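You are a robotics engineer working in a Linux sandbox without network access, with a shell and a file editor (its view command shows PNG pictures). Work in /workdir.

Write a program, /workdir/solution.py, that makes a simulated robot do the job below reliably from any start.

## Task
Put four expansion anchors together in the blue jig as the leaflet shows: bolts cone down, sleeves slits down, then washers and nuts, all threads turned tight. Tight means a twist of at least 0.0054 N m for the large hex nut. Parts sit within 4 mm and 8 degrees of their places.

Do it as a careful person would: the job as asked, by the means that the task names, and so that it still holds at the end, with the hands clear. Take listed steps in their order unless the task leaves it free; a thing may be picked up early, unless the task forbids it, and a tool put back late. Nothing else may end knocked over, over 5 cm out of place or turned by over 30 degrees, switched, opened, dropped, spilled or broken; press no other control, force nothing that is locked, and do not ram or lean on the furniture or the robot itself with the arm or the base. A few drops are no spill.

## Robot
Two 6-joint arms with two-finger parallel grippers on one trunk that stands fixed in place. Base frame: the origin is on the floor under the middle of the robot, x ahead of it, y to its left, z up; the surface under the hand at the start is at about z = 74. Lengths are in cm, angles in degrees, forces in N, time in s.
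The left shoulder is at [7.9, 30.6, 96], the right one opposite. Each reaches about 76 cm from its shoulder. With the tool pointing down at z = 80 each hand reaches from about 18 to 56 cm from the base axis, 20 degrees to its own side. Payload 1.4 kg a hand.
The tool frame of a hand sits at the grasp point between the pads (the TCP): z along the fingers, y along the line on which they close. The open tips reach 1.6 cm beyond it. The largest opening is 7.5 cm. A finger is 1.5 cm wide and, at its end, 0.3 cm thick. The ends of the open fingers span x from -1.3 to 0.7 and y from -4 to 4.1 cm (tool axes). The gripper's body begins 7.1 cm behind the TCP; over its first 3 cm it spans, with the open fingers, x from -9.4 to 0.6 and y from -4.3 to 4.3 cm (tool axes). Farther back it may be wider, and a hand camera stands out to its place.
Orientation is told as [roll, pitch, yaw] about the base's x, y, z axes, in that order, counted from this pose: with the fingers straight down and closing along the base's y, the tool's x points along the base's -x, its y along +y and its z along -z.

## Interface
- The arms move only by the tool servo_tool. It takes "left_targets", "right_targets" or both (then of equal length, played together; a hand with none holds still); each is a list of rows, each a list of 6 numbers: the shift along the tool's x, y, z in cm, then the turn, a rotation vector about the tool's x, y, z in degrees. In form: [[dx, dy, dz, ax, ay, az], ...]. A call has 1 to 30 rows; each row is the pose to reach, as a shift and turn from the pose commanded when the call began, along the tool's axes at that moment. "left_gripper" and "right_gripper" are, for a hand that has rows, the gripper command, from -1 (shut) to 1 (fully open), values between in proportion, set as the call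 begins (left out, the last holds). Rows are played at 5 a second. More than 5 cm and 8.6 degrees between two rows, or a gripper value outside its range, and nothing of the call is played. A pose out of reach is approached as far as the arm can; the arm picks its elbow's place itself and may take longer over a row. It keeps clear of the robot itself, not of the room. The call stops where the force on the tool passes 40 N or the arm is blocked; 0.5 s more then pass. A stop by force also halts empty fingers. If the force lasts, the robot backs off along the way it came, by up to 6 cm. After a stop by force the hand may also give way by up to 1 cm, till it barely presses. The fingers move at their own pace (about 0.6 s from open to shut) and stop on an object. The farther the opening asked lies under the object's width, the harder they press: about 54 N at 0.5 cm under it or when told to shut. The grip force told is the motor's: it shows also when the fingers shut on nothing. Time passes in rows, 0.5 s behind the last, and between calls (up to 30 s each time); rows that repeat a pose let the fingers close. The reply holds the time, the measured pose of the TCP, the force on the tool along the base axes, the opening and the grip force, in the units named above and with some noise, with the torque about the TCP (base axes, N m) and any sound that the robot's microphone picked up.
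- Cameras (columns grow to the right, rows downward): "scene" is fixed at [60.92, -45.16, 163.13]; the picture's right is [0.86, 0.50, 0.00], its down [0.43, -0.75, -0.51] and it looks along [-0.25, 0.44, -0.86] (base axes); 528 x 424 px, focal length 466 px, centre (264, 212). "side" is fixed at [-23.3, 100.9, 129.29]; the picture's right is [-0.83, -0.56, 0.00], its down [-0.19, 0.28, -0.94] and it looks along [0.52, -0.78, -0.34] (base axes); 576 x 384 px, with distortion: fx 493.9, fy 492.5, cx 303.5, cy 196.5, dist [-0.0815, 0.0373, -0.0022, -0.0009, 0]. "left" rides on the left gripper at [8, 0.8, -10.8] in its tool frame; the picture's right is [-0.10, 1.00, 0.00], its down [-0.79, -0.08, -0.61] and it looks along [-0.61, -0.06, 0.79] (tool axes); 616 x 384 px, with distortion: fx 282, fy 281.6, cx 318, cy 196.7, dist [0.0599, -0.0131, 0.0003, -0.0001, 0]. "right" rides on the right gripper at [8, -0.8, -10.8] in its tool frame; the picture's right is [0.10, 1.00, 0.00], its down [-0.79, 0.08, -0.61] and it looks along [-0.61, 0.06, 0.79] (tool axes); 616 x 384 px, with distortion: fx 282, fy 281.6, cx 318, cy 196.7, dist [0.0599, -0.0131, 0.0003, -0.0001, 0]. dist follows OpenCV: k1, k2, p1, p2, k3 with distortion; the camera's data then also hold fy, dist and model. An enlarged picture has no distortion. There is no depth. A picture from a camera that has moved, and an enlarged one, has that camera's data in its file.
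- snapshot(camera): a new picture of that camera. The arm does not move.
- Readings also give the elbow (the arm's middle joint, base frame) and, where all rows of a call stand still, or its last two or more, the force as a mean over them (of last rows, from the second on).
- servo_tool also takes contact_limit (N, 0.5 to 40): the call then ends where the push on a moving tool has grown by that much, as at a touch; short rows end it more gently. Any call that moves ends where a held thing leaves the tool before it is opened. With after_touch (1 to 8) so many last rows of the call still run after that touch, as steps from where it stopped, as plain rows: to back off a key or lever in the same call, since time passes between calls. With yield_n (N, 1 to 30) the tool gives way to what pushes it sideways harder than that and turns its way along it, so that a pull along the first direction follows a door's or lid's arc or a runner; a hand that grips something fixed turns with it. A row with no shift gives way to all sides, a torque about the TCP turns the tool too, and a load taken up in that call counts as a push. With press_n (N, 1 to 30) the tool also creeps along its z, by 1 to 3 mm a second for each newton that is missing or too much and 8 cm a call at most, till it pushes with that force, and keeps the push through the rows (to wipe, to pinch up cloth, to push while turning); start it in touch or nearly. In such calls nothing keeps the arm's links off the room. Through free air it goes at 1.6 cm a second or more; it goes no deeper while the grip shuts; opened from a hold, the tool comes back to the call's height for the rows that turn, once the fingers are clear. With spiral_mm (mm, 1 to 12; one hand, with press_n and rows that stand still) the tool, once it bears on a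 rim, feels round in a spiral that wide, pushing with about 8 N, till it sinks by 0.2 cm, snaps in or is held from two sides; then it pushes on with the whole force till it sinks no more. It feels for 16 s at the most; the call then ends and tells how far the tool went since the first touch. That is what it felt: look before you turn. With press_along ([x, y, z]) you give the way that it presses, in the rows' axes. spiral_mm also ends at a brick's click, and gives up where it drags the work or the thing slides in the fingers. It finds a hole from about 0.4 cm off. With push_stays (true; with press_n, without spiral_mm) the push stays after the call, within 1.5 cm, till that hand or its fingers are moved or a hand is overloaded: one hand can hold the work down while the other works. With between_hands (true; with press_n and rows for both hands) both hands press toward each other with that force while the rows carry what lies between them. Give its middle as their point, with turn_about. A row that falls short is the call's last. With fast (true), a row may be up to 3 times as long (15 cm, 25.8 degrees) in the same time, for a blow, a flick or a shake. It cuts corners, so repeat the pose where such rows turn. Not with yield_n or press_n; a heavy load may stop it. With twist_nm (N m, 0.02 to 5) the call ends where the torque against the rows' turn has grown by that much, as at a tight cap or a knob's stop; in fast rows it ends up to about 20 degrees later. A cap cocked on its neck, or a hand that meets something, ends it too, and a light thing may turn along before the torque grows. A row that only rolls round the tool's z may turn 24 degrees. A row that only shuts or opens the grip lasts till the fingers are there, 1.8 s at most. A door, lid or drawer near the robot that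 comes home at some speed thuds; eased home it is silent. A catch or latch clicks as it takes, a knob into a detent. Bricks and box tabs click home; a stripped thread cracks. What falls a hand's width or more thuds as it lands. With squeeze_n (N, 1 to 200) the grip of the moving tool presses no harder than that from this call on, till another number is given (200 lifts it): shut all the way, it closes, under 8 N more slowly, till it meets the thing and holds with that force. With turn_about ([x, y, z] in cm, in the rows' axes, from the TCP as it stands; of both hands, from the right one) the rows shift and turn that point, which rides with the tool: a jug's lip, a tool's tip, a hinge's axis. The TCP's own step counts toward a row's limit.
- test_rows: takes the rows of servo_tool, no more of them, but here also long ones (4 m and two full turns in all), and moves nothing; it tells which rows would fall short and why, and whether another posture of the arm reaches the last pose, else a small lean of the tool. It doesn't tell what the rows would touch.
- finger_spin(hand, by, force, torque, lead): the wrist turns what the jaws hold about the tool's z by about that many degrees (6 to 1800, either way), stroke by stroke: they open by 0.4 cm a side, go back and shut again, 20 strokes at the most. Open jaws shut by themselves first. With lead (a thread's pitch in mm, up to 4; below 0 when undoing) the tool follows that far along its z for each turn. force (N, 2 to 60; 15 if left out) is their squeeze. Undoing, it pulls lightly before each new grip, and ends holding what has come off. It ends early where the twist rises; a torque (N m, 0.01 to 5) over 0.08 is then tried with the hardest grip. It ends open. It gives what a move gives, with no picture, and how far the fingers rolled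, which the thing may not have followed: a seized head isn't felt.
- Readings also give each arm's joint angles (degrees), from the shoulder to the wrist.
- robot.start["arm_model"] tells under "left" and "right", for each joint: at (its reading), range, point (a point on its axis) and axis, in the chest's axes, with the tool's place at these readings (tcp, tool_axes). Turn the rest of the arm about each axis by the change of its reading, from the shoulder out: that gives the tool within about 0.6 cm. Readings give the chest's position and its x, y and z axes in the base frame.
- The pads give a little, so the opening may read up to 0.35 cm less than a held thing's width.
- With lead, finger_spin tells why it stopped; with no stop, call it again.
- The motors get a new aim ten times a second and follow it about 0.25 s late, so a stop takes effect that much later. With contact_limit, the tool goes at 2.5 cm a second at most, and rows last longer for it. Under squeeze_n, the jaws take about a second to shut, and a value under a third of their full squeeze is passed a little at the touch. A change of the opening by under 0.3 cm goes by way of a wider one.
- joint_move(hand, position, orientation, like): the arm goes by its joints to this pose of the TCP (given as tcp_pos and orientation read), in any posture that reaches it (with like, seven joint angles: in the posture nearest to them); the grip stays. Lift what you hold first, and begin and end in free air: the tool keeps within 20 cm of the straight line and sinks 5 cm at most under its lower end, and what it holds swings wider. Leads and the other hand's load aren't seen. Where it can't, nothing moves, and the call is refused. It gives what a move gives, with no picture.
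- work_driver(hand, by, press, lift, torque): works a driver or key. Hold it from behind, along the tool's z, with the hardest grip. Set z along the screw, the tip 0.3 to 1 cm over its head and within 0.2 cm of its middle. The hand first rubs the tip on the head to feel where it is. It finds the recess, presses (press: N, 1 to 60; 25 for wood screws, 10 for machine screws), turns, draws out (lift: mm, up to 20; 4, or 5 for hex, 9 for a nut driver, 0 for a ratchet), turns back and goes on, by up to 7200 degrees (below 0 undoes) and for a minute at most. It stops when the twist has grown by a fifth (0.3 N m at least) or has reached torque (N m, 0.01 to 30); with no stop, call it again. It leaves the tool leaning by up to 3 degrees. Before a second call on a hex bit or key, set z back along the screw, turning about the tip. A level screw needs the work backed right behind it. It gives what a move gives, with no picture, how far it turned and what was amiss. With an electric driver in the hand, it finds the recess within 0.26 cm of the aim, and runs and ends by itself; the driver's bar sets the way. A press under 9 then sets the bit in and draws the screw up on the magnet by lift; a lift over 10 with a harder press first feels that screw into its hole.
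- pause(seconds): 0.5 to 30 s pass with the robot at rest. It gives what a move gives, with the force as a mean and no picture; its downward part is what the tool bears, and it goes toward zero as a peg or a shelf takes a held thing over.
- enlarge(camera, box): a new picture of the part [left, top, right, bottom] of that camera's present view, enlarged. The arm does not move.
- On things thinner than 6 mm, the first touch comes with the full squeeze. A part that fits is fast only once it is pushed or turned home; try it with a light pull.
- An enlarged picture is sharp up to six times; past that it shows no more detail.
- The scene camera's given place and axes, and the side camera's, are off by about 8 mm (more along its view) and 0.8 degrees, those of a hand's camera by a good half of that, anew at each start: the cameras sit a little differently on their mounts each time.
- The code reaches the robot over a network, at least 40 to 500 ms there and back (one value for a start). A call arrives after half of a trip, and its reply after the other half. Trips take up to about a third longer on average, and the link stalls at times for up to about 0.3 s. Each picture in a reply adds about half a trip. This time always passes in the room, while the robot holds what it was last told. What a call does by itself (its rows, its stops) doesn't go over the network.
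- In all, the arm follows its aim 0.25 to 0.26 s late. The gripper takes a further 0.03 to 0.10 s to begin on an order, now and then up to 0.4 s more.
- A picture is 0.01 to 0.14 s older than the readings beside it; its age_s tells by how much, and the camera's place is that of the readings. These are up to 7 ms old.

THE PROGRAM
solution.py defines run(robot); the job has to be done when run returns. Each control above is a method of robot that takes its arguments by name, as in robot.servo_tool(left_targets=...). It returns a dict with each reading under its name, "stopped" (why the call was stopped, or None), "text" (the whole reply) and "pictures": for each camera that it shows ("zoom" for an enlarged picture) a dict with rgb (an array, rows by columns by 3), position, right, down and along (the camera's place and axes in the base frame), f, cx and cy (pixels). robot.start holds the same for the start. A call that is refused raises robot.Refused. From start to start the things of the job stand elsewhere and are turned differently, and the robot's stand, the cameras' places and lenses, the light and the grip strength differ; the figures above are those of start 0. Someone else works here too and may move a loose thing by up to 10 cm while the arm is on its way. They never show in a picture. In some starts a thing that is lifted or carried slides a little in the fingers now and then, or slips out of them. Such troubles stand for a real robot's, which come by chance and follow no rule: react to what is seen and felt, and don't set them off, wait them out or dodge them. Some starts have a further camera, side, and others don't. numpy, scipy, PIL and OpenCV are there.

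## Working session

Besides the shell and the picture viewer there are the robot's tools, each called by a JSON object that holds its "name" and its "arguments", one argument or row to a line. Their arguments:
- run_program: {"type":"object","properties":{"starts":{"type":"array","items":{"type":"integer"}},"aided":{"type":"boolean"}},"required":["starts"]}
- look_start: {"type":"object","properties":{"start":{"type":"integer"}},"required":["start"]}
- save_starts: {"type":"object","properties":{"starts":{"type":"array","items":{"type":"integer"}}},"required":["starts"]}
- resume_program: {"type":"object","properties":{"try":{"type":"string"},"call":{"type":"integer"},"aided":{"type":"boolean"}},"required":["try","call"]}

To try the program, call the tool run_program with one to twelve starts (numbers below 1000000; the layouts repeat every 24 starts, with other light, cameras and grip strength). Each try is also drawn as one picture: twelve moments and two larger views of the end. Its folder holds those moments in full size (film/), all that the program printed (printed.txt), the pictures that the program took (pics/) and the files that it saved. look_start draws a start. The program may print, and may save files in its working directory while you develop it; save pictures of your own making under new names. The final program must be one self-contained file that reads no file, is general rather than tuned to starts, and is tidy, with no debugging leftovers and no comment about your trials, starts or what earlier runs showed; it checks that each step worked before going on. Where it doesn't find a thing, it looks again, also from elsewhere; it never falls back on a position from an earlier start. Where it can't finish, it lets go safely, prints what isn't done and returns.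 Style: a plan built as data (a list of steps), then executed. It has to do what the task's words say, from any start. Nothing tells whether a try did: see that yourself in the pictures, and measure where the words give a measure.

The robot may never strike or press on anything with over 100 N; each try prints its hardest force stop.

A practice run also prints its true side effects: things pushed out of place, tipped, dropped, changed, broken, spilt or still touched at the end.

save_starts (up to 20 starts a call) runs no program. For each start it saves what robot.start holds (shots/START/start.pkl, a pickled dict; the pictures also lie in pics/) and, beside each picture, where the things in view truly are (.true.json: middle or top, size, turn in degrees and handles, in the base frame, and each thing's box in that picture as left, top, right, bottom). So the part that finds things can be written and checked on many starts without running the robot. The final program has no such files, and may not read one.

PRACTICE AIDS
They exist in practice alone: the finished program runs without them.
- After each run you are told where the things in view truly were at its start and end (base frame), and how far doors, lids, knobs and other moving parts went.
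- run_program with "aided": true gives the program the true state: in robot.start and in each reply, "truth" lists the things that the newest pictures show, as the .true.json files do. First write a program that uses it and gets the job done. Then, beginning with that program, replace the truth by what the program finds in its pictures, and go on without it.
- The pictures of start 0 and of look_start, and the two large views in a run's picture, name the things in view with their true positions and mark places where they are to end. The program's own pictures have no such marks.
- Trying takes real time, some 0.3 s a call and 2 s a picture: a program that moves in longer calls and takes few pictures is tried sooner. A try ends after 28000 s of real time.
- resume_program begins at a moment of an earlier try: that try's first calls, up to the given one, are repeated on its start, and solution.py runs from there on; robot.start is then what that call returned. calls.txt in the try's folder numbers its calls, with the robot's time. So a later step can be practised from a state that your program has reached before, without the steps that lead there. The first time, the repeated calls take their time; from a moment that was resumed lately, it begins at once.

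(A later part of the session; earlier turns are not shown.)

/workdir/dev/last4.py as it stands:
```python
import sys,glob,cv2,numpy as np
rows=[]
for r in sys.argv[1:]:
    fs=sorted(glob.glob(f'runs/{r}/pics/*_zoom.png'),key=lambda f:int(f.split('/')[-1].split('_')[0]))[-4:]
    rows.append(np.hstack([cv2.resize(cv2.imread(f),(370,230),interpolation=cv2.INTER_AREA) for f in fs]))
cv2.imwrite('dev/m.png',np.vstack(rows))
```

View /workdir/dev/m.png

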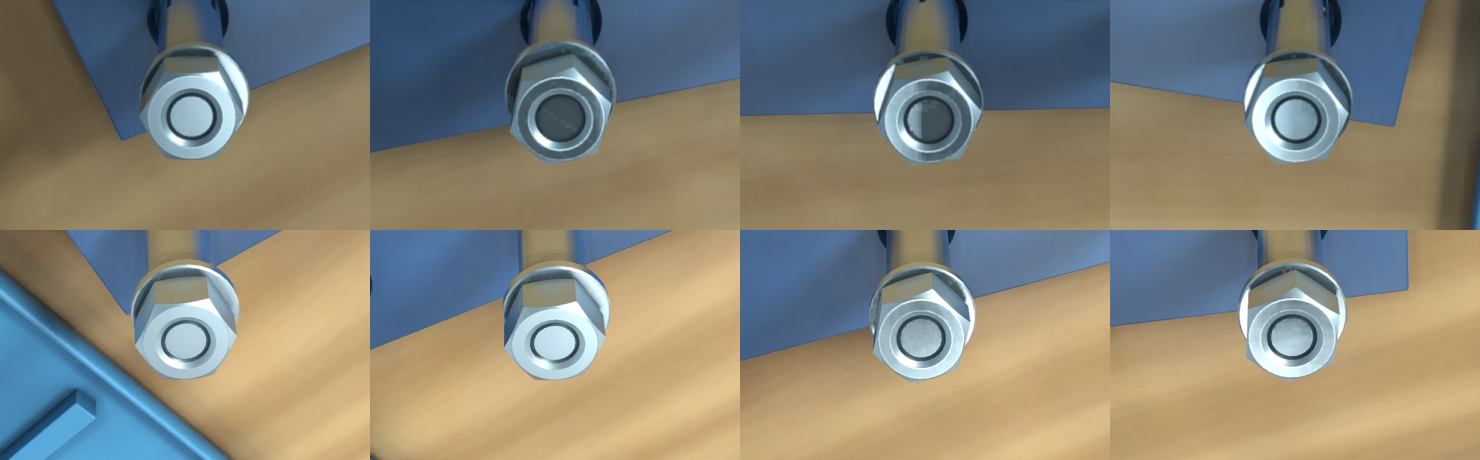

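View /workdir/runs/046_start59/film.png

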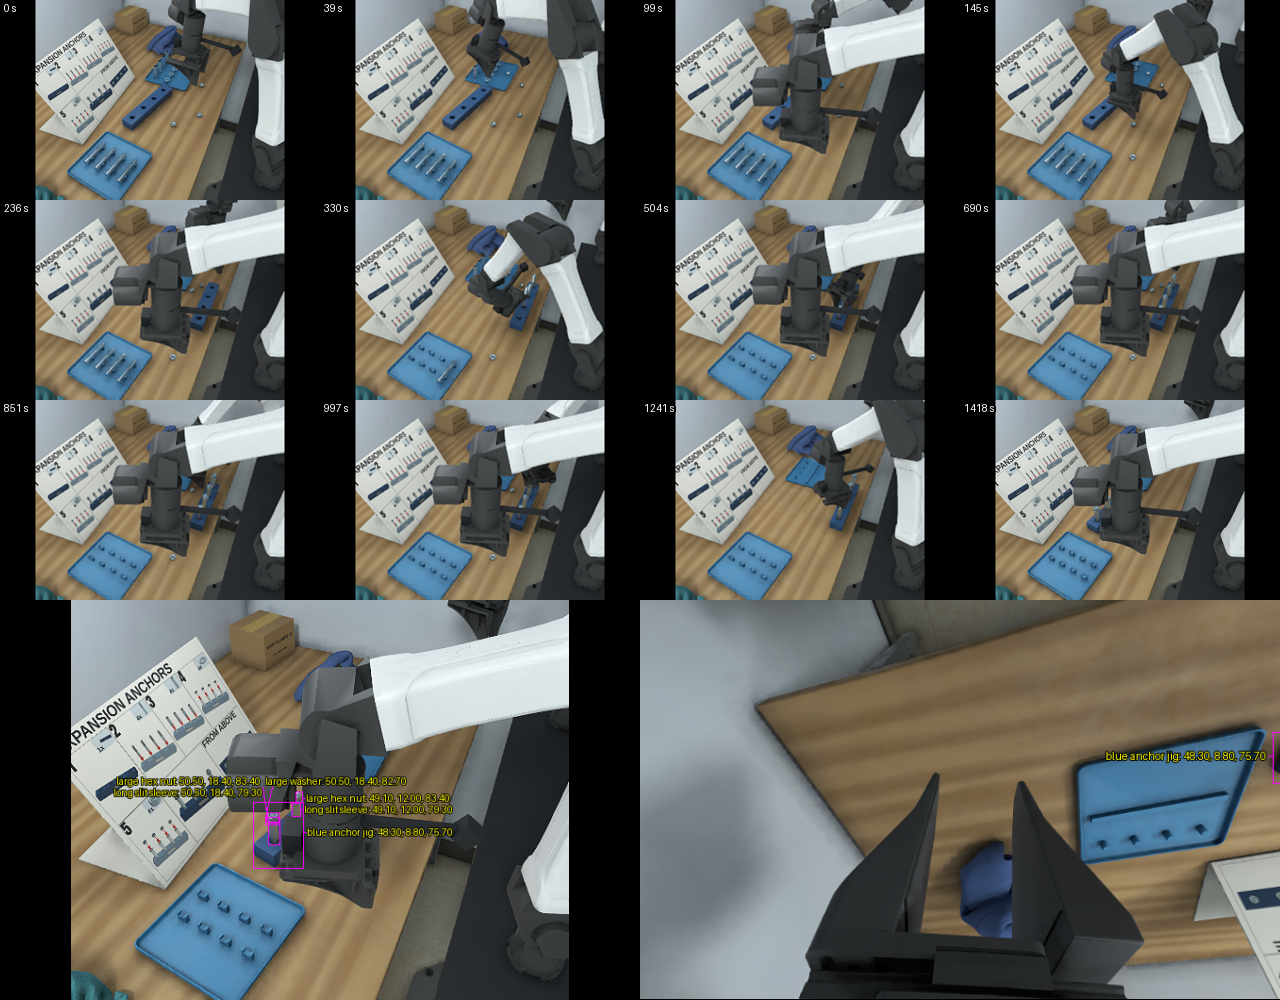

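```bash
cd /workdir && nproc; ls runs/046_start59; grep -n "finger_spin" runs/046_start59/calls.txt | cut -c1-260 | head -30; grep -n "def tighten" -A48 solution.py
```

```text
2
calls.txt
film
film.png
pics
printed.txt
solution.py
2144:    def tighten(self, hole):
2145-        """Runs a nut down by half turns until the bolt's end is level with it, then turns it hard."""
2146-        self.fit("nut", hole)
2147-        seat = self.bench.hole(hole, KINDS["nut"].seat)
2148-
2149-        def spare(arm):
2150-            return min(arm.ease(spanner(seat + Z * up, bearing(seat - arm.base) + turn))
2151-                       for up in (0.6, 3.6) for turn in range(-90, 91, 30))
2152-
2153-        arm = max(self.arms, key=lambda arm: min(spare(arm), 15) + 8 * (not arm.resting))
2154-        end, firm = bearing(seat - arm.base) - 90, False
2155-        self.travel(arm, spanner(seat + Z * 3.6, end + 150), SPANNER_GAP)
2156-        self.see_jig(arm)
2157-        for count in (11, 4, 4, 4, 4, 4):
2158-            nut, down = self.read_nut(arm, hole)
2159-            if down and firm:
2160-                return
2161-            # The tips stay well over the washer, which they would squeeze out of its place.
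2162-            at = np.r_[nut[:2, 3], nut[2, 3] + 0.5 if down else max(nut[2, 3] - 0.25, seat[2] + 0.55)]
2163-            start = end + 150 + wrap(yaw_of(nut) + NUT_HOLD - end - 150, 60)
2164-            arm.descend(spanner(at, start), (2.0, 0.8, 0), gap=SPANNER_GAP)
2165-            for _ in range(1 if down else count):
2166-                self.spin(arm, at, start, end)
2167-                start = end + 180
2168-            firm = down and self.wrench(arm, at, start)
2169-            arm.line(shifted(arm.tool, Z * 3.0), 1.0)
2170-        raise Trouble("the nut did not come tight")
2171-
2172-    # -- sliding the jig
2173-
2174-    def drag(self, arm, grip, way):
2175-        """Takes much of the held jig's weight off the table and draws it along a way."""
2176-        height, lift, push = (arm.tool @ inv(grip))[2, 3], JIG_LIFT, np.zeros(3)
2177-
2178-        def leading(state, up, lead):
2179-            """The soft wrist gives way, so the fingers are swung ahead about it."""
2180-            T = flat(*(state + lead), height + up) @ grip
2181-            return turned(T, T[:3, 3], np.degrees(np.cross(lead, Z) / HAND_LENGTH))
2182-
2183-        def pulling(state):
2184-            softness = (norm(state[:2] - arm.base[:2]) / 40) ** 1.25
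2185-            poses = [leading(state, lift * softness * up, push * share)
2186-                     for up in (1, 0.8, 0.6, 0.3, 0) for share in (1, 0.7, 0.4, 0)]
2187-            return next((T for T in poses if arm.ease(T) > 3.5), poses[-1])
2188-
2189-        arm.line(pulling(way[0]), 1.0)
2190-        for k, states in enumerate(np.array_split(way, 5) + [way[-1:]] * 6):
2191-            if arm.gap < JIG_WIDTH - 0.6:
2192-                return self.displace(self.bench.jig, arm.tool @ inv(grip))
```

{"name": "run_program", "arguments": {
  "starts": [30,32]
}}

```text
start 30: the program ran to its end; ended at 1430 s after 769 calls; force stops 0; side effects: none; picture: runs/047_start30/film.png
truly, at the start (base frame, cm): blue anchor jig middle [42.1, 23.5, 75.7], turned 142.0 degrees; large cone bolt middle [39.4, 50.2, 76.0], turned -11.0 degrees; long slit sleeve middle [51.8, -1.1, 77.7], turned -90.0 degrees; large washer middle [45.8, -1.1, 75.4], turned -90.0 degrees; large cone bolt middle [43.9, 49.4, 76.0], turned 170.0 degrees; long slit sleeve middle [51.8, -5.7, 77.7], turned -70.0 degrees; large washer middle [45.8, -5.7, 75.4], turned -90.0 degrees; large cone bolt middle [48.1, 48.6, 76.0], turned -11.0 degrees; long slit sleeve middle [51.8, -10.3, 77.7], turned -50.0 degrees; large washer middle [45.8, -10.3, 75.4], turned -90.0 degrees; large cone bolt middle [52.4, 47.8, 76.0], turned -11.0 degrees; long slit sleeve middle [51.8, -14.9, 77.7], turned -30.0 degrees; large washer middle [45.8, -14.9, 75.4], turned -90.0 degrees; large hex nut middle [24.5, -2.2, 74.5], turned 158.0 degrees; large hex nut middle [32.4, -1.9, 74.5], turned -108.0 degrees; large hex nut middle [38.7, 5.4, 74.5], turned -28.0 degrees
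truly, at the end (base frame, cm): blue anchor jig middle [41.5, 24.0, 75.7], turned 144.0 degrees; large cone bolt middle [33.5, 29.9, 79.3], turned 96.0 degrees; long slit sleeve middle [33.5, 29.9, 79.3], turned 172.0 degrees; large washer middle [33.5, 29.9, 82.7], turned 123.0 degrees; large cone bolt middle [38.9, 25.9, 79.3], turned 98.0 degrees; long slit sleeve middle [38.9, 25.9, 79.3], turned 159.0 degrees; large washer middle [38.9, 26.0, 82.7], turned -153.0 degrees; large cone bolt middle [44.2, 22.0, 79.3], turned 81.0 degrees; long slit sleeve middle [44.2, 22.0, 79.3], turned 172.0 degrees; large washer middle [44.2, 22.0, 82.7], turned -166.0 degrees; large cone bolt middle [49.4, 18.0, 79.3], turned 130.0 degrees; long slit sleeve middle [49.4, 18.1, 79.3], turned -61.0 degrees; large washer middle [49.5, 18.1, 82.7], turned -167.0 degrees; large hex nut middle [38.9, 25.9, 83.4], turned 93.0 degrees; large hex nut middle [49.4, 18.0, 83.4], turned -119.0 degrees; large hex nut middle [33.5, 29.9, 83.4], turned -79.0 degrees
All four anchors are together and tight.

start 32: the program ran to its end; ended at 1317 s after 699 calls; force stops 0; side effects: none; picture: runs/047_start32/film.png
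truly, at the start (base frame, cm): blue anchor jig middle [42.7, 29.9, 75.7], turned 170.0 degrees; large cone bolt middle [44.1, 49.0, 76.0], turned 0.0 degrees; long slit sleeve middle [56.3, 0.3, 77.7], turned -85.0 degrees; large washer middle [50.4, -0.3, 75.4], turned -85.0 degrees; large cone bolt middle [48.7, 49.0, 76.0], turned -180.0 degrees; long slit sleeve middle [56.8, -4.3, 77.7], turned -65.0 degrees; large washer middle [50.8, -4.8, 75.4], turned -85.0 degrees; large cone bolt middle [52.9, 49.0, 76.0], turned 0.0 degrees; long slit sleeve middle [57.2, -8.9, 77.7], turned -45.0 degrees; large washer middle [51.2, -9.4, 75.4], turned -85.0 degrees; large cone bolt middle [57.3, 49.0, 76.0], turned 0.0 degrees; long slit sleeve middle [57.6, -13.4, 77.7], turned -25.0 degrees; large washer middle [51.6, -14.0, 75.4], turned -85.0 degrees; large hex nut middle [44.8, 11.7, 74.5], turned 1.0 degrees; large hex nut middle [59.2, 8.5, 74.5], turned 92.0 degrees; large hex nut middle [36.5, -9.2, 74.5], turned -131.0 degrees
truly, at the end (base frame, cm): blue anchor jig middle [42.0, 29.5, 75.7], turned 170.0 degrees; large cone bolt middle [32.2, 31.2, 79.3], turned 117.0 degrees; long slit sleeve middle [32.2, 31.2, 79.3], turned 76.0 degrees; large washer middle [32.2, 31.3, 82.7], turned 153.0 degrees; large cone bolt middle [38.6, 30.1, 79.3], turned 107.0 degrees; long slit sleeve middle [38.6, 30.1, 79.3], turned -136.0 degrees; large washer middle [38.6, 30.0, 82.7], turned 162.0 degrees; large cone bolt middle [45.2, 28.9, 79.3], turned 108.0 degrees; long slit sleeve middle [45.3, 28.9, 79.3], turned -149.0 degrees; large washer middle [45.3, 28.9, 82.7], turned -5.0 degrees; large cone bolt middle [51.7, 27.7, 79.3], turned 82.0 degrees; long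 slit sleeve middle [51.8, 27.7, 79.2], turned -89.0 degrees; large washer middle [51.8, 27.8, 82.7], turned 168.0 degrees; large hex nut middle [32.2, 31.2, 83.4], turned -113.0 degrees; large hex nut middle [38.6, 30.1, 83.4], turned -61.0 degrees; large hex nut middle [51.7, 27.7, 83.4], turned 147.0 degrees
fit nut 2: the nut is no longer where it was
All four anchors are together and tight.
```

```bash
cd /workdir; python3 dev/last4.py 047_start30 047_start32; head -c 1500 runs/047_start30/calls.txt; echo; grep -n -i "twist" runs/047_start30/calls.txt | cut -c1-300 | head; grep -n "def wrench" -A28 solution.py
```

```text
1 0.1 s snapshot
2 0.3 s enlarge
3 0.7 s snapshot
4 0.8 s enlarge
5 4.5 s servo_tool
6 8.6 s servo_tool
7 8.7 s snapshot
8 12.1 s servo_tool
9 12.2 s snapshot
10 15.6 s servo_tool
11 15.7 s snapshot
12 18.9 s servo_tool
13 19.0 s snapshot
14 21.9 s servo_tool
15 22.1 s snapshot
16 26.2 s servo_tool
17 26.4 s snapshot
18 30.0 s servo_tool
19 30.1 s snapshot
20 35.0 s servo_tool
21 35.1 s snapshot
22 38.8 s servo_tool
23 38.9 s snapshot
24 43.7 s servo_tool
25 43.8 s snapshot
26 50.0 s servo_tool
27 50.1 s snapshot
28 53.7 s servo_tool
29 53.9 s snapshot
30 58.7 s servo_tool
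31 58.8 s snapshot
32 63.3 s servo_tool
33 67.2 s servo_tool
34 67.3 s snapshot
35 70.8 s servo_tool
36 70.9 s snapshot
37 75.7 s servo_tool
38 75.8 s snapshot
39 79.5 s servo_tool
40 79.6 s snapshot
41 84.4 s servo_tool
42 84.5 s snapshot
43 88.9 s servo_tool
44 89.0 s snapshot
45 91.7 s servo_tool
46 91.8 s snapshot
47 95.8 s servo_tool
48 95.9 s snapshot
49 96.3 s enlarge
50 96.5 s enlarge
51 96.8 s enlarge
52 99.8 s servo_tool
53 99.9 s snapshot
54 100.2 s enlarge
55 103.7 s servo_tool
56 103.8 s enlarge
57 105.7 s servo_tool
58 106.9 s servo_tool
59 107.0 s enlarge
60 108.2 s servo_tool
61 109.2 s servo_tool
62 110.2 s servo_tool
63 111.9 s servo_tool
64 113.3 s servo_tool
65 116.6 s servo_tool
66 116.8 s enlarge
67 118.3 s servo_tool
68 119.7 s servo_tool
69 120.8 s servo_tool
70 122.4 s servo_tool
71 123.8 s servo_tool
72 123.9 s enlarge
73 127.6 s servo_tool
74 130.9 s servo_tool
75 131.0 s snapshot
2134:    def wrench(self, arm, at, start):
2135-        """Turns a nut while pushing its anchor into the jig. Tells whether it stood against the twist."""
2136-        poses = arc(at - Z * WRENCH_PUSH, start, start - 150, 6)
2137-        arm.grip(0)
2138-        arm.line(poses[0], 0.6, rest=2)
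2139-        firm = not arm.play(poses[1:11], twist_nm=TIGHT)
2140-        arm.play(poses[10:] + [spanner(at, start - 150)] * 2)
2141-        arm.grip(SPANNER_GAP)
2142-        return firm
2143-
2144-    def tighten(self, hole):
2145-        """Runs a nut down by half turns until the bolt's end is level with it, then turns it hard."""
2146-        self.fit("nut", hole)
2147-        seat = self.bench.hole(hole, KINDS["nut"].seat)
2148-
2149-        def spare(arm):
2150-            return min(arm.ease(spanner(seat + Z * up, bearing(seat - arm.base) + turn))
2151-                       for up in (0.6, 3.6) for turn in range(-90, 91, 30))
2152-
2153-        arm = max(self.arms, key=lambda arm: min(spare(arm), 15) + 8 * (not arm.resting))
2154-        end, firm = bearing(seat - arm.base) - 90, False
2155-        self.travel(arm, spanner(seat + Z * 3.6, end + 150), SPANNER_GAP)
2156-        self.see_jig(arm)
2157-        for count in (11, 4, 4, 4, 4, 4):
2158-            nut, down = self.read_nut(arm, hole)
2159-            if down and firm:
2160-                return
2161-            # The tips stay well over the washer, which they would squeeze out of its place.
2162-            at = np.r_[nut[:2, 3], nut[2, 3] + 0.5 if down else max(nut[2, 3] - 0.25, seat[2] + 0.55)]
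```

View /workdir/dev/m.png

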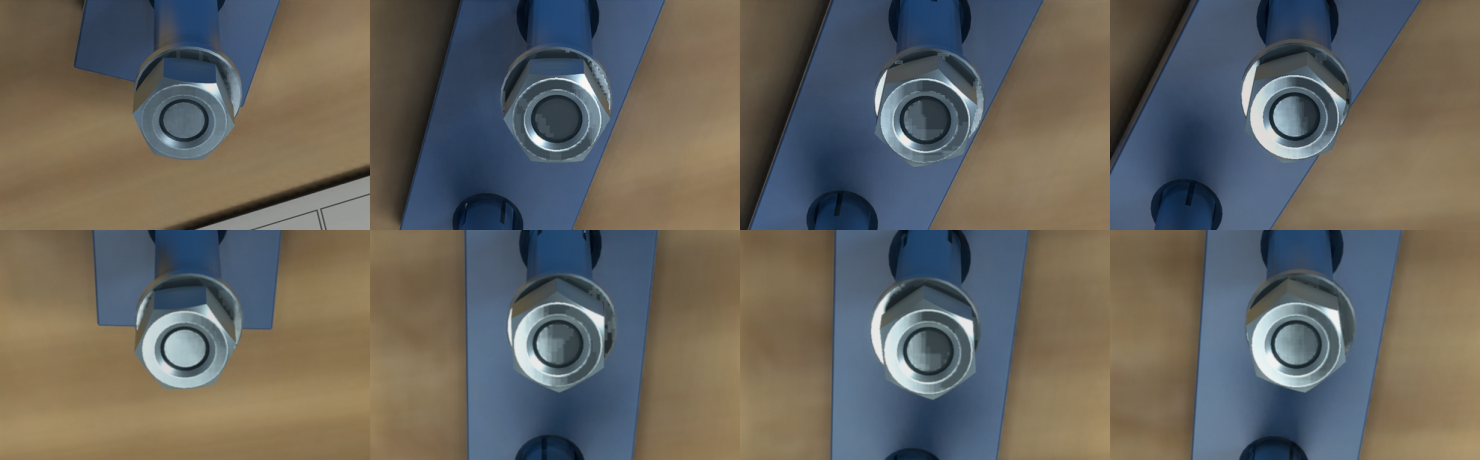

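{"name": "run_program", "arguments": {
  "starts": [29,31]
}}

```text
start 29: the program ran to its end; ended at 1328 s after 698 calls; force stops 0; side effects: none; picture: runs/048_start29/film.png
truly, at the start (base frame, cm): blue anchor jig middle [32.3, 21.4, 75.7], turned -75.0 degrees; large cone bolt middle [39.4, 50.6, 76.0], turned -2.0 degrees; long slit sleeve middle [52.3, -1.1, 77.7], turned -90.0 degrees; large washer middle [46.3, -1.1, 75.4], turned -90.0 degrees; large cone bolt middle [43.9, 50.5, 76.0], turned 178.0 degrees; long slit sleeve middle [52.3, -5.7, 77.7], turned -70.0 degrees; large washer middle [46.3, -5.7, 75.4], turned -90.0 degrees; large cone bolt middle [48.2, 50.3, 76.0], turned -2.0 degrees; long slit sleeve middle [52.3, -10.3, 77.7], turned -50.0 degrees; large washer middle [46.3, -10.3, 75.4], turned -90.0 degrees; large cone bolt middle [52.6, 50.2, 76.0], turned -2.0 degrees; long slit sleeve middle [52.3, -14.9, 77.7], turned -30.0 degrees; large washer middle [46.3, -14.9, 75.4], turned -90.0 degrees; large hex nut middle [47.9, 15.1, 74.5], turned -48.0 degrees; large hex nut middle [39.2, -19.6, 74.5], turned -90.0 degrees; large hex nut middle [49.0, 19.7, 74.5], turned 169.0 degrees
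truly, at the end (base frame, cm): blue anchor jig middle [31.6, 21.5, 75.7], turned -75.0 degrees; large cone bolt middle [29.0, 31.0, 79.3], turned 128.0 degrees; long slit sleeve middle [29.1, 31.0, 79.3], turned 158.0 degrees; large washer middle [29.1, 31.0, 82.7], turned 36.0 degrees; large cone bolt middle [30.7, 24.7, 79.3], turned -18.0 degrees; long slit sleeve middle [30.7, 24.7, 79.3], turned 63.0 degrees; large washer middle [30.8, 24.7, 82.7], turned 104.0 degrees; large cone bolt middle [32.3, 18.3, 79.3], turned 41.0 degrees; long slit sleeve middle [32.4, 18.2, 79.3], turned 126.0 degrees; large washer middle [32.4, 18.2, 82.7], turned 101.0 degrees; large cone bolt middle [34.0, 11.8, 79.3], turned 97.0 degrees; long slit sleeve middle [34.1, 11.9, 79.3], turned -106.0 degrees; large washer middle [34.1, 11.9, 82.7], turned 151.0 degrees; large hex nut middle [32.3, 18.3, 83.4], turned 106.0 degrees; large hex nut middle [29.0, 31.0, 83.4], turned -135.0 degrees; large hex nut middle [30.7, 24.7, 83.4], turned -68.0 degrees
fit nut 0: the fingers shut to 2.00 cm on the nut
All four anchors are together and tight.

start 31: the program ran to its end; ended at 1350 s after 669 calls; force stops 0; side effects: none; picture: runs/048_start31/film.png
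truly, at the start (base frame, cm): blue anchor jig middle [35.3, 28.1, 75.7], turned 173.0 degrees; large cone bolt middle [39.0, 46.1, 76.0], turned 0.0 degrees; long slit sleeve middle [52.9, -5.4, 77.7], turned -92.0 degrees; large washer middle [46.9, -5.2, 75.4], turned -92.0 degrees; large cone bolt middle [43.5, 46.1, 76.0], turned -180.0 degrees; long slit sleeve middle [52.8, -10.0, 77.7], turned -72.0 degrees; large washer middle [46.8, -9.8, 75.4], turned -92.0 degrees; large cone bolt middle [47.8, 46.1, 76.0], turned 0.0 degrees; long slit sleeve middle [52.7, -14.6, 77.7], turned -52.0 degrees; large washer middle [46.7, -14.4, 75.4], turned -92.0 degrees; large cone bolt middle [52.2, 46.2, 76.0], turned 0.0 degrees; long slit sleeve middle [52.5, -19.2, 77.7], turned -32.0 degrees; large washer middle [46.5, -19.0, 75.4], turned -92.0 degrees; large hex nut middle [32.9, -19.6, 74.5], turned 113.0 degrees; large hex nut middle [31.3, -12.9, 74.5], turned -66.0 degrees; large hex nut middle [52.1, 15.9, 74.5], turned -102.0 degrees
truly, at the end (base frame, cm): blue anchor jig middle [34.8, 28.5, 75.7], turned 173.0 degrees; large cone bolt middle [44.7, 27.3, 79.3], turned 153.0 degrees; long slit sleeve middle [24.9, 29.7, 79.3], turned -98.0 degrees; large washer middle [25.0, 29.7, 82.7], turned 158.0 degrees; large cone bolt middle [38.1, 28.1, 79.3], turned 142.0 degrees; long slit sleeve middle [31.6, 28.9, 79.3], turned -15.0 degrees; large washer middle [31.6, 28.9, 82.7], turned -166.0 degrees; large cone bolt middle [31.6, 28.8, 79.3], turned 169.0 degrees; long slit sleeve middle [38.1, 28.2, 79.3], turned 17.0 degrees; large washer middle [38.0, 28.1, 82.7], turned -155.0 degrees; large cone bolt middle [24.9, 29.7, 79.3], turned 120.0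 degrees; long slit sleeve middle [44.7, 27.3, 79.3], turned 37.0 degrees; large washer middle [44.7, 27.4, 82.7], turned -159.0 degrees; large hex nut middle [44.7, 27.3, 83.4], turned 97.0 degrees; large hex nut middle [38.1, 28.1, 83.4], turned 175.0 degrees; large hex nut middle [24.9, 29.7, 83.4], turned -175.0 degrees
All four anchors are together and tight.
```

```bash
cd /workdir; python3 dev/last4.py 048_start29 048_start31
```

```text
(no output)
```

View /workdir/dev/m.png

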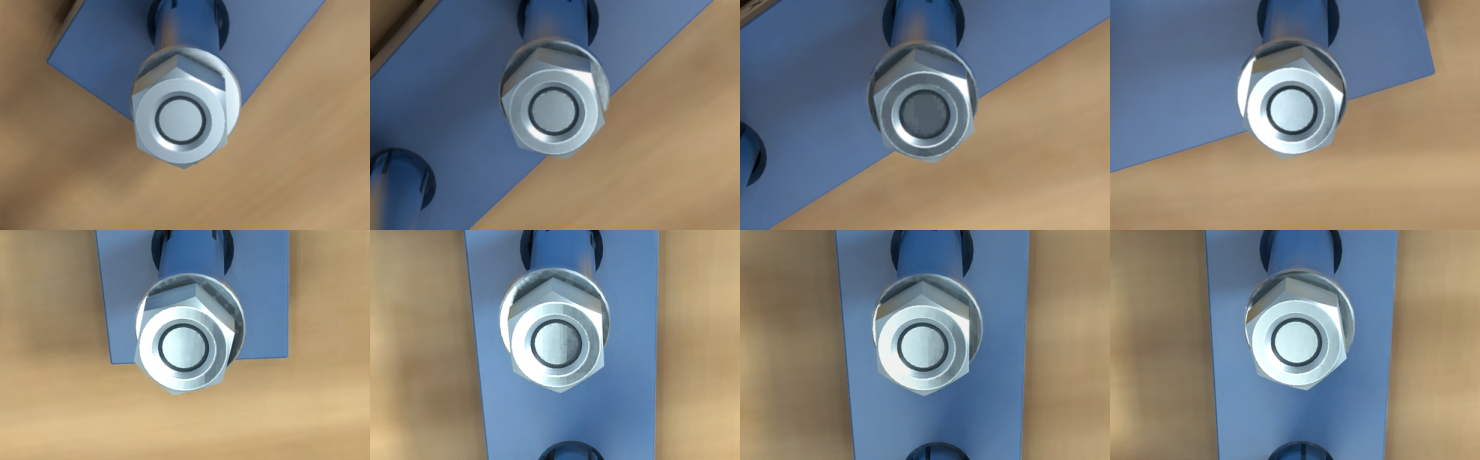

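{"name": "run_program", "arguments": {
  "starts": [58,112]
}}

```text
start 58: the program ran to its end; ended at 1434 s after 719 calls; force stops 0; side effects: none; picture: runs/049_start58/film.png
truly, at the start (base frame, cm): blue anchor jig middle [39.7, 11.4, 75.7], turned -168.0 degrees; large cone bolt middle [39.9, 47.4, 76.0], turned 2.0 degrees; long slit sleeve middle [51.8, -1.1, 77.7], turned -90.0 degrees; large washer middle [45.8, -1.1, 75.4], turned -90.0 degrees; large cone bolt middle [44.4, 47.6, 76.0], turned -178.0 degrees; long slit sleeve middle [51.8, -5.7, 77.7], turned -70.0 degrees; large washer middle [45.8, -5.7, 75.4], turned -90.0 degrees; large cone bolt middle [48.7, 47.7, 76.0], turned 2.0 degrees; long slit sleeve middle [51.8, -10.3, 77.7], turned -50.0 degrees; large washer middle [45.8, -10.3, 75.4], turned -90.0 degrees; large cone bolt middle [53.1, 47.9, 76.0], turned 2.0 degrees; long slit sleeve middle [51.8, -14.9, 77.7], turned -30.0 degrees; large washer middle [45.8, -14.9, 75.4], turned -90.0 degrees; large hex nut middle [26.7, -19.6, 74.5], turned 0.0 degrees; large hex nut middle [60.4, -14.5, 74.5], turned -85.0 degrees; large hex nut middle [31.9, 1.2, 74.5], turned 81.0 degrees
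truly, at the end (base frame, cm): blue anchor jig middle [38.9, 12.1, 75.7], turned -168.0 degrees; large cone bolt middle [48.6, 14.2, 79.3], turned 173.0 degrees; long slit sleeve middle [29.3, 10.0, 79.3], turned -92.0 degrees; large washer middle [29.3, 10.0, 82.7], turned 103.0 degrees; large cone bolt middle [42.1, 12.9, 79.3], turned 159.0 degrees; long slit sleeve middle [35.7, 11.4, 79.2], turned 0.0 degrees; large washer middle [35.7, 11.4, 82.7], turned -139.0 degrees; large cone bolt middle [35.7, 11.4, 79.3], turned -171.0 degrees; long slit sleeve middle [42.1, 12.9, 79.3], turned 21.0 degrees; large washer middle [42.2, 12.9, 82.7], turned -140.0 degrees; large cone bolt middle [29.3, 10.0, 79.3], turned 133.0 degrees; long slit sleeve middle [48.6, 14.3, 79.3], turned 39.0 degrees; large washer middle [48.6, 14.2, 82.7], turned -156.0 degrees; large hex nut middle [48.6, 14.2, 83.4], turned 58.0 degrees; large hex nut middle [42.1, 12.9, 83.4], turned 6.0 degrees; large hex nut middle [29.3, 10.0, 83.4], turned 77.0 degrees
All four anchors are together and tight.

start 112: the program ran to its end; ended at 1565 s after 750 calls; force stops 0; side effects: none; picture: runs/049_start112/film.png
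truly, at the start (base frame, cm): blue anchor jig middle [37.0, 1.9, 75.7], turned 125.0 degrees; large cone bolt middle [45.0, 33.8, 76.0], turned 4.0 degrees; long slit sleeve middle [56.8, -16.1, 77.7], turned -90.0 degrees; large washer middle [50.8, -16.1, 75.4], turned -90.0 degrees; large cone bolt middle [49.5, 34.1, 76.0], turned -176.0 degrees; long slit sleeve middle [56.8, -20.7, 77.7], turned -70.0 degrees; large washer middle [50.8, -20.7, 75.4], turned -90.0 degrees; large cone bolt middle [53.8, 34.3, 76.0], turned 4.0 degrees; long slit sleeve middle [56.8, -25.3, 77.7], turned -50.0 degrees; large washer middle [50.8, -25.3, 75.4], turned -90.0 degrees; large cone bolt middle [58.2, 34.6, 76.0], turned 4.0 degrees; long slit sleeve middle [56.8, -29.9, 77.7], turned -30.0 degrees; large washer middle [50.8, -29.9, 75.4], turned -90.0 degrees; large hex nut middle [52.4, -1.6, 74.5], turned -42.0 degrees; large hex nut middle [65.9, -22.4, 74.5], turned 86.0 degrees; large hex nut middle [42.8, -31.7, 74.9], turned 51.0 degrees
truly, at the end (base frame, cm): blue anchor jig middle [36.6, 2.2, 75.7], turned 125.0 degrees; large cone bolt middle [42.4, -5.8, 79.3], turned 114.0 degrees; long slit sleeve middle [30.8, 10.2, 79.3], turned 152.0 degrees; large washer middle [30.9, 10.3, 82.7], turned -178.0 degrees; large cone bolt middle [38.5, -0.4, 79.3], turned 44.0 degrees; long slit sleeve middle [34.8, 4.9, 79.3], turned -139.0 degrees; large washer middle [34.8, 5.0, 82.7], turned -127.0 degrees; large cone bolt middle [34.7, 4.9, 79.3], turned 117.0 degrees; long slit sleeve middle [38.6, -0.4, 79.3], turned -148.0 degrees; large washer middle [38.6, -0.3, 82.7], turned 172.0 degrees; large cone bolt middle [30.8, 10.3, 79.3], turned 65.0 degrees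; long slit sleeve middle [42.4, -5.7, 79.3], turned -82.0 degrees; large washer middle [42.3, -5.7, 82.7], turned -174.0 degrees; large hex nut middle [34.7, 4.9, 83.4], turned -60.0 degrees; large hex nut middle [30.8, 10.3, 83.4], turned -38.0 degrees; large hex nut middle [42.4, -5.8, 83.4], turned 104.0 degrees
fit sleeve 0: the sleeve does not sit in its place
fit nut 3: the fingers shut to 2.00 cm on the nut
All four anchors are together and tight.
```

```bash
cd /workdir; python3 dev/last4.py 049_start58 049_start112; grep -n "does not sit in its place" -B22 -A6 solution.py | head -120
```

```text
2039-                return False
2040-        self.lower(arm, pose, 0.2)
2041-        return True
2042-
2043-    def put(self, arm, hole):
2044-        """Puts the held part in its place and looks whether it sits there."""
2045-        kind = arm.load.kind
2046-        for offset in TRIES:
2047-            pose, jig = self.aim(arm, hole)
2048-            pose = shifted(pose, rot(Z * bearing(-pose[:3, 0])) @ (*offset, 0) * KINDS[kind].play)
2049-            arm.descend(pose, KINDS[kind].hover * np.array([0.6, 0.35]), arm.load.place)
2050-            arm.descend(pose, (0.3,), arm.load.place)
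2051-            if (self.start_thread(arm, pose) if kind == "nut"
2052-                    else self.slide_on(arm, pose, apply(jig, (HOLES[hole], 0, 0)))):
2053-                break
2054-            if kind != "nut":
2055-                arm.line(shifted(pose, Z * 1.5), 0.8)
2056-        else:
2057-            self.set_down(arm)
2058-            raise Trouble(f"the {kind} did not go onto its place, and will be taken anew")
2059-        self.release(arm)
2060-        if kind != "nut" and not self.seated(arm, kind, hole, jig):
2061:            self.lose(arm, kind, self.bench.hole(hole), "does not sit in its place")
2062-        self.bench.fitted[hole].append(kind)
2063-
2064-    def seated(self, arm, kind, hole, jig):
2065-        """Whether a bolt, sleeve or washer shows at its seat."""
2066-        view = arm.look(apply(jig, (HOLES[hole], 0, BOLT_TIP)) + drum(1.2, -2, 0), 0.7)
2067-        end = self.bolt_end(view, jig, hole)
```

View /workdir/dev/m.png

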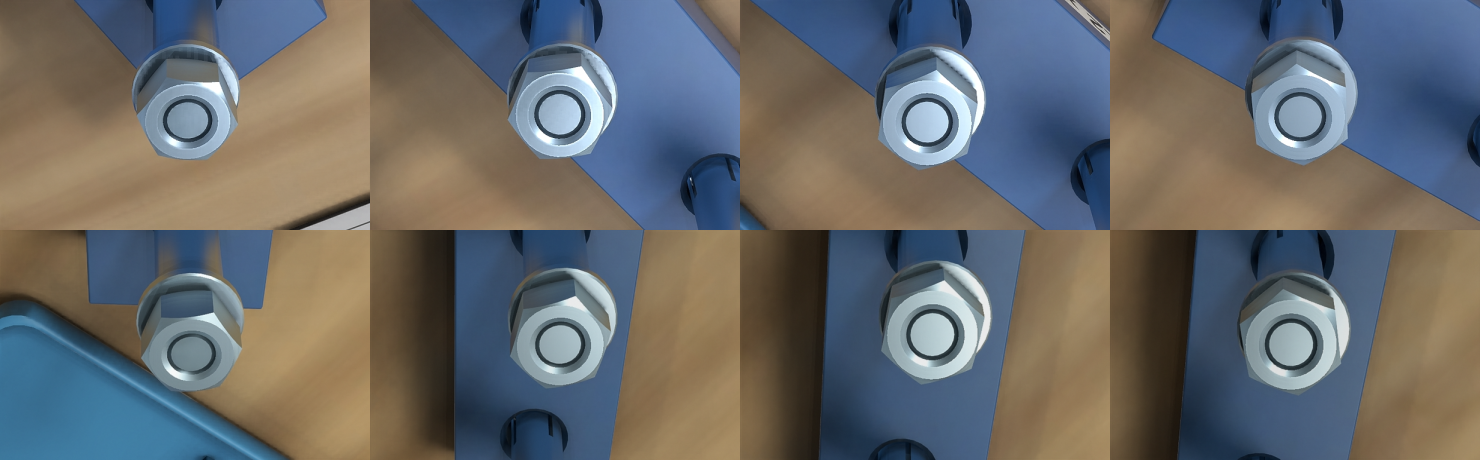

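{"name": "run_program", "arguments": {
  "starts": [49,50]
}}

```text
start 49: the program ran to its end; ended at 1831 s after 815 calls; force stops 0; side effects: none; picture: runs/050_start49/film.png
truly, at the start (base frame, cm): blue anchor jig middle [36.3, 37.2, 75.7], turned 177.0 degrees; large cone bolt middle [39.8, 54.5, 76.0], turned 3.0 degrees; long slit sleeve middle [51.0, 4.4, 77.7], turned -88.0 degrees; large washer middle [45.0, 4.2, 75.4], turned -88.0 degrees; large cone bolt middle [44.3, 54.8, 76.0], turned -176.0 degrees; long slit sleeve middle [51.2, -0.2, 77.7], turned -68.0 degrees; large washer middle [45.2, -0.4, 75.4], turned -88.0 degrees; large cone bolt middle [48.6, 55.0, 76.0], turned 3.0 degrees; long slit sleeve middle [51.3, -4.8, 77.7], turned -48.0 degrees; large washer middle [45.3, -5.0, 75.4], turned -88.0 degrees; large cone bolt middle [52.9, 55.3, 76.0], turned 3.0 degrees; long slit sleeve middle [51.4, -9.4, 77.7], turned -28.0 degrees; large washer middle [45.4, -9.6, 75.4], turned -88.0 degrees; large hex nut middle [38.3, 26.6, 74.5], turned -14.0 degrees; large hex nut middle [36.0, 15.3, 74.5], turned 28.0 degrees; large hex nut middle [37.8, -18.8, 74.5], turned 173.0 degrees
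truly, at the end (base frame, cm): blue anchor jig middle [35.6, 37.7, 75.7], turned 178.0 degrees; large cone bolt middle [45.4, 37.3, 79.3], turned 169.0 degrees; long slit sleeve middle [25.6, 38.1, 79.3], turned 122.0 degrees; large washer middle [25.7, 38.1, 82.7], turned -73.0 degrees; large cone bolt middle [38.9, 37.6, 79.3], turned 142.0 degrees; long slit sleeve middle [32.3, 37.8, 79.3], turned -171.0 degrees; large washer middle [32.3, 37.9, 82.7], turned 168.0 degrees; large cone bolt middle [32.2, 37.8, 79.3], turned 120.0 degrees; long slit sleeve middle [38.9, 37.7, 79.3], turned -68.0 degrees; large washer middle [38.9, 37.7, 82.7], turned -132.0 degrees; large cone bolt middle [25.6, 38.1, 79.3], turned 143.0 degrees; long slit sleeve middle [45.4, 37.4, 79.3], turned 40.0 degrees; large washer middle [45.4, 37.4, 82.7], turned -89.0 degrees; large hex nut middle [32.2, 37.8, 83.4], turned -174.0 degrees; large hex nut middle [25.6, 38.1, 83.4], turned -107.0 degrees; large hex nut middle [45.4, 37.3, 83.4], turned -141.0 degrees
survey: the jig was not found
survey: the jig was not found
survey: the jig was not found
survey: the jig was not found
All four anchors are together and tight.

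start 50: the program ran to its end; ended at 1450 s after 723 calls; force stops 0; side effects: none; picture: runs/050_start50/film.png
truly, at the start (base frame, cm): blue anchor jig middle [42.1, 12.0, 75.7], turned 94.0 degrees; large cone bolt middle [34.8, 43.5, 76.0], turned -1.0 degrees; long slit sleeve middle [46.8, -6.1, 77.7], turned -90.0 degrees; large washer middle [40.8, -6.1, 75.4], turned -90.0 degrees; large cone bolt middle [39.3, 43.4, 76.0], turned 179.0 degrees; long slit sleeve middle [46.8, -10.7, 77.7], turned -70.0 degrees; large washer middle [40.8, -10.7, 75.4], turned -90.0 degrees; large cone bolt middle [43.6, 43.3, 76.0], turned -1.0 degrees; long slit sleeve middle [46.8, -15.3, 77.7], turned -50.0 degrees; large washer middle [40.8, -15.3, 75.4], turned -90.0 degrees; large cone bolt middle [48.0, 43.2, 76.0], turned -1.0 degrees; long slit sleeve middle [46.8, -19.9, 77.7], turned -30.0 degrees; large washer middle [40.8, -19.9, 75.4], turned -90.0 degrees; large hex nut middle [30.7, 2.1, 74.5], turned -22.0 degrees; large hex nut middle [52.1, -14.9, 74.5], turned 168.0 degrees; large hex nut middle [29.5, -8.1, 74.5], turned -94.0 degrees
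truly, at the end (base frame, cm): blue anchor jig middle [41.5, 13.1, 75.7], turned 96.0 degrees; large cone bolt middle [40.4, 22.9, 79.3], turned 61.0 degrees; long slit sleeve middle [40.4, 22.9, 79.3], turned -145.0 degrees; large washer middle [40.5, 22.9, 82.7], turned 81.0 degrees; large cone bolt middle [41.1, 16.3, 79.3], turned 58.0 degrees; long slit sleeve middle [41.2, 16.3, 79.3], turned -113.0 degrees; large washer middle [41.2, 16.3, 82.7], turned 114.0 degrees; large cone bolt middle [41.8, 9.8, 79.3], turned 88.0 degrees; long slit sleeve middle [41.9, 9.8, 79.3], turned -65.0 degrees; large washer middle [41.9, 9.8, 82.7], turned 118.0 degrees; large cone bolt middle [42.5, 3.2, 79.3], turned 78.0 degrees; long slit sleeve middle [42.5, 3.2, 79.3], turned -56.0 degrees; large washer middle [42.5, 3.3, 82.7], turned 111.0 degrees; large hex nut middle [41.8, 9.8, 83.4], turned 149.0 degrees; large hex nut middle [41.1, 16.3, 83.4], turned 157.0 degrees; large hex nut middle [42.5, 3.2, 83.4], turned -100.0 degrees
All four anchors are together and tight.
```

```bash
cd /workdir; python3 dev/last4.py 050_start49 050_start50; cmp solution.py runs/050_start49/solution.py && echo same; grep -n "def lose" -A22 solution.py; grep -n "def fit(" -A26 solution.py; grep -n "the jig was not found" -B24 -A3 solution.py | head -80; tail -62 solution.py
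```

```text
same
1520:    def lose(self, arm, kind, place, how):
1521-        self.lost = kind, place, arm
1522-        raise Trouble(f"the {kind} {how}")
1523-
1524-    def vantages(self, arm, at, ways, distances):
1525-        """Poses from which an arm can look at a place, one at most for each way of looking."""
1526-        blocks, facing = self.bench.blocks(), bearing(at - arm.base)
1527-        for turn, lean in ways:
1528-            for distance in distances:
1529-                T = viewpoint(at, facing + turn, lean, distance)
1530-                if room(T, hand_balls(3.0), blocks) > 2.5 and arm.ease(T) > 4:
1531-                    yield T
1532-                    break
1533-
1534-    def face(self, arm, at, distance, turn=0):
1535-        """Takes a picture of a place, as squarely from above as the arm can; None if it is too far."""
1536-        ways = sorted(itertools.product((0, 25, -25, 55, -55), range(0, 50, 8)), key=lambda w: abs(w[0]) / 3 + w[1])
1537-        for T in self.vantages(arm, at, [(turn + more, lean) for more, lean in ways], (distance, distance + 5)):
1538-            self.travel(arm, T, None if arm.load else 0.4)
1539-            return arm.look()
1540-        return None
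1541-
1542-    # -- the jig and the trays
2083:    def fit(self, kind, hole):
2084-        """Fits one part: takes it, by way of a handier spot if need be, and puts it in its place."""
2085-        bench = self.bench
2086-        for turn in range(7):
2087-            arm = next((arm for arm in self.arms if arm.load), None)
2088-            if kind in bench.fitted[hole]:
2089-                return
2090-            if arm is None:
2091-                if not bench.parts(kind):
2092-                    self.hunt(kind, bench.hole(hole), ((50, -50, 0)[self.failures % 3],))
2093-                if not bench.parts(kind):
2094-                    raise Trouble(f"no {kind} was found")
2095-                self.pick(min(bench.parts(kind), key=lambda part: (len(bench.failures_at(part)), part.middle[1])), hole)
2096-            elif (turn == 0 and self.failures % 3 == 2) or placing(bench, arm, kind, arm.load.pose, hole) is None:
2097-                self.set_down(arm)
2098-            else:
2099-                self.put(arm, hole)
2100-        raise Trouble(f"the {kind} did not come to its place")
2101-
2102-    # -- running a nut down
2103-
2104-    def find_nut(self, arm, hole):
2105-        """A close picture of an anchor's top, and the fit of a nut on it."""
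2106-        at = self.bench.hole(hole, KINDS["nut"].seat + 0.45)
2107-        view = arm.look(at + drum(1.2, -0.7, 1.45), 0.8)
2108-        sight = unit(at - view.eye)
2109-        across = unit(np.cross(sight, Z))
1610-        if not fit:
1611-            self.find_again(arm, self.bench.jig)
1612-            raise Trouble("the jig was not seen where it had been")
1613-        return fit.pose
1614-
1615-    def survey(self):
1616-        """Calibrates both arms and finds everything on the table."""
1617-        left, right = self.arms
1618-        bench = self.bench = Bench()
1619-        for arm in self.arms:
1620-            arm.sightings = []
1621-            if arm.gap < FULL_GAP - 0.2:
1622-                arm.grip(FULL_GAP)
1623-            if arm.find_fingers() < 0.75:
1624-                self.rest(arm)
1625-                arm.find_fingers()
1626-        views, fit = [], None
1627-        for at, heading, lean in OVERVIEW + SECOND_VIEWS:
1628-            if fit and len(views) >= len(OVERVIEW):
1629-                break
1630-            self.travel(left, viewpoint(np.r_[at, TABLE], heading, lean, 34), 0.4)
1631-            views.append(left.look())
1632-            fit = spot_jig(views[-1]) or fit
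1633-        if not fit:
1634:            raise Trouble("the jig was not found")
1635-        bench.jig = Thing("jig", flat(*fit.place[:2], yaw_of(fit.pose), JIG_TOP))
1636-        views += self.circle(left, bench.jig, 5, rough=True)
1637-        self.calibrate(left)
    # -- after trouble

    def count_in(self, arm, kind, place):
        """Looks whether a part that was lost near the jig has come to sit on an anchor."""
        for hole, parts in enumerate(self.bench.fitted):
            if (list(KINDS).index(kind) == len(parts) and norm((self.bench.hole(hole) - place)[:2]) < 7
                    and self.missing(kind) and self.shows(arm, kind, hole)):
                parts.append(kind)

    def recover(self):
        """Frees the fingers of whatever they hold but should not, and looks for what was lost."""
        for arm in self.arms:
            if not arm.load and not arm.resting and arm.gap > 0.7:
                arm.grip(min(arm.gap + 1.0, FULL_GAP), squeeze_n=200)
        if self.lost:
            kind, place, arm = self.lost
            arm.line(shifted(arm.tool, Z * np.clip(TABLE + 14 - arm.place[2], 0, 8)), 1.5)
            self.count_in(arm, kind, place)
            self.lost = None
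            self.hunt(kind, place, (0, 70))
            self.count_in(arm, kind, place)

    def withdraw(self):
        """Lays down what is held and takes the hands away."""
        for arm in self.arms:
            if arm.load:
                self.set_down(arm)
        for arm in self.arms:
            self.rest(arm)


# ------------------------------------------------------------------ the plan

PLAN = ([("survey",), ("fetch_jig",)]
        + [("fit", kind, hole) for kind in ("bolt", "sleeve", "washer") for hole in range(len(HOLES))]
        + [step for hole in range(len(HOLES)) for step in (("fit", "nut", hole), ("tighten", hole))]
        + [("return_jig",), ("inspect",)])
ATTEMPTS = 8


def describe(step):
    return " ".join(str(word).replace("_", " ") for word in step)


def attempt(job, step):
    """Does one step, trying again after trouble. Tells whether it is done."""
    for job.failures in range(ATTEMPTS):
        try:
            if job.failures:
                job.recover()
            getattr(job, step[0])(*step[1:])
            return True
        except (Trouble, job.robot.Refused, ValueError, cv2.error) as trouble:
            print(f"{describe(step)}: {trouble}")
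    return False


def run(robot):
    job = Fitter(robot)
    undone = list(itertools.dropwhile(functools.partial(attempt, job), PLAN))
    attempt(job, ("withdraw",))
    print("Not done: " + ", ".join(map(describe, undone)) if undone else "All four anchors are together and tight.")
```

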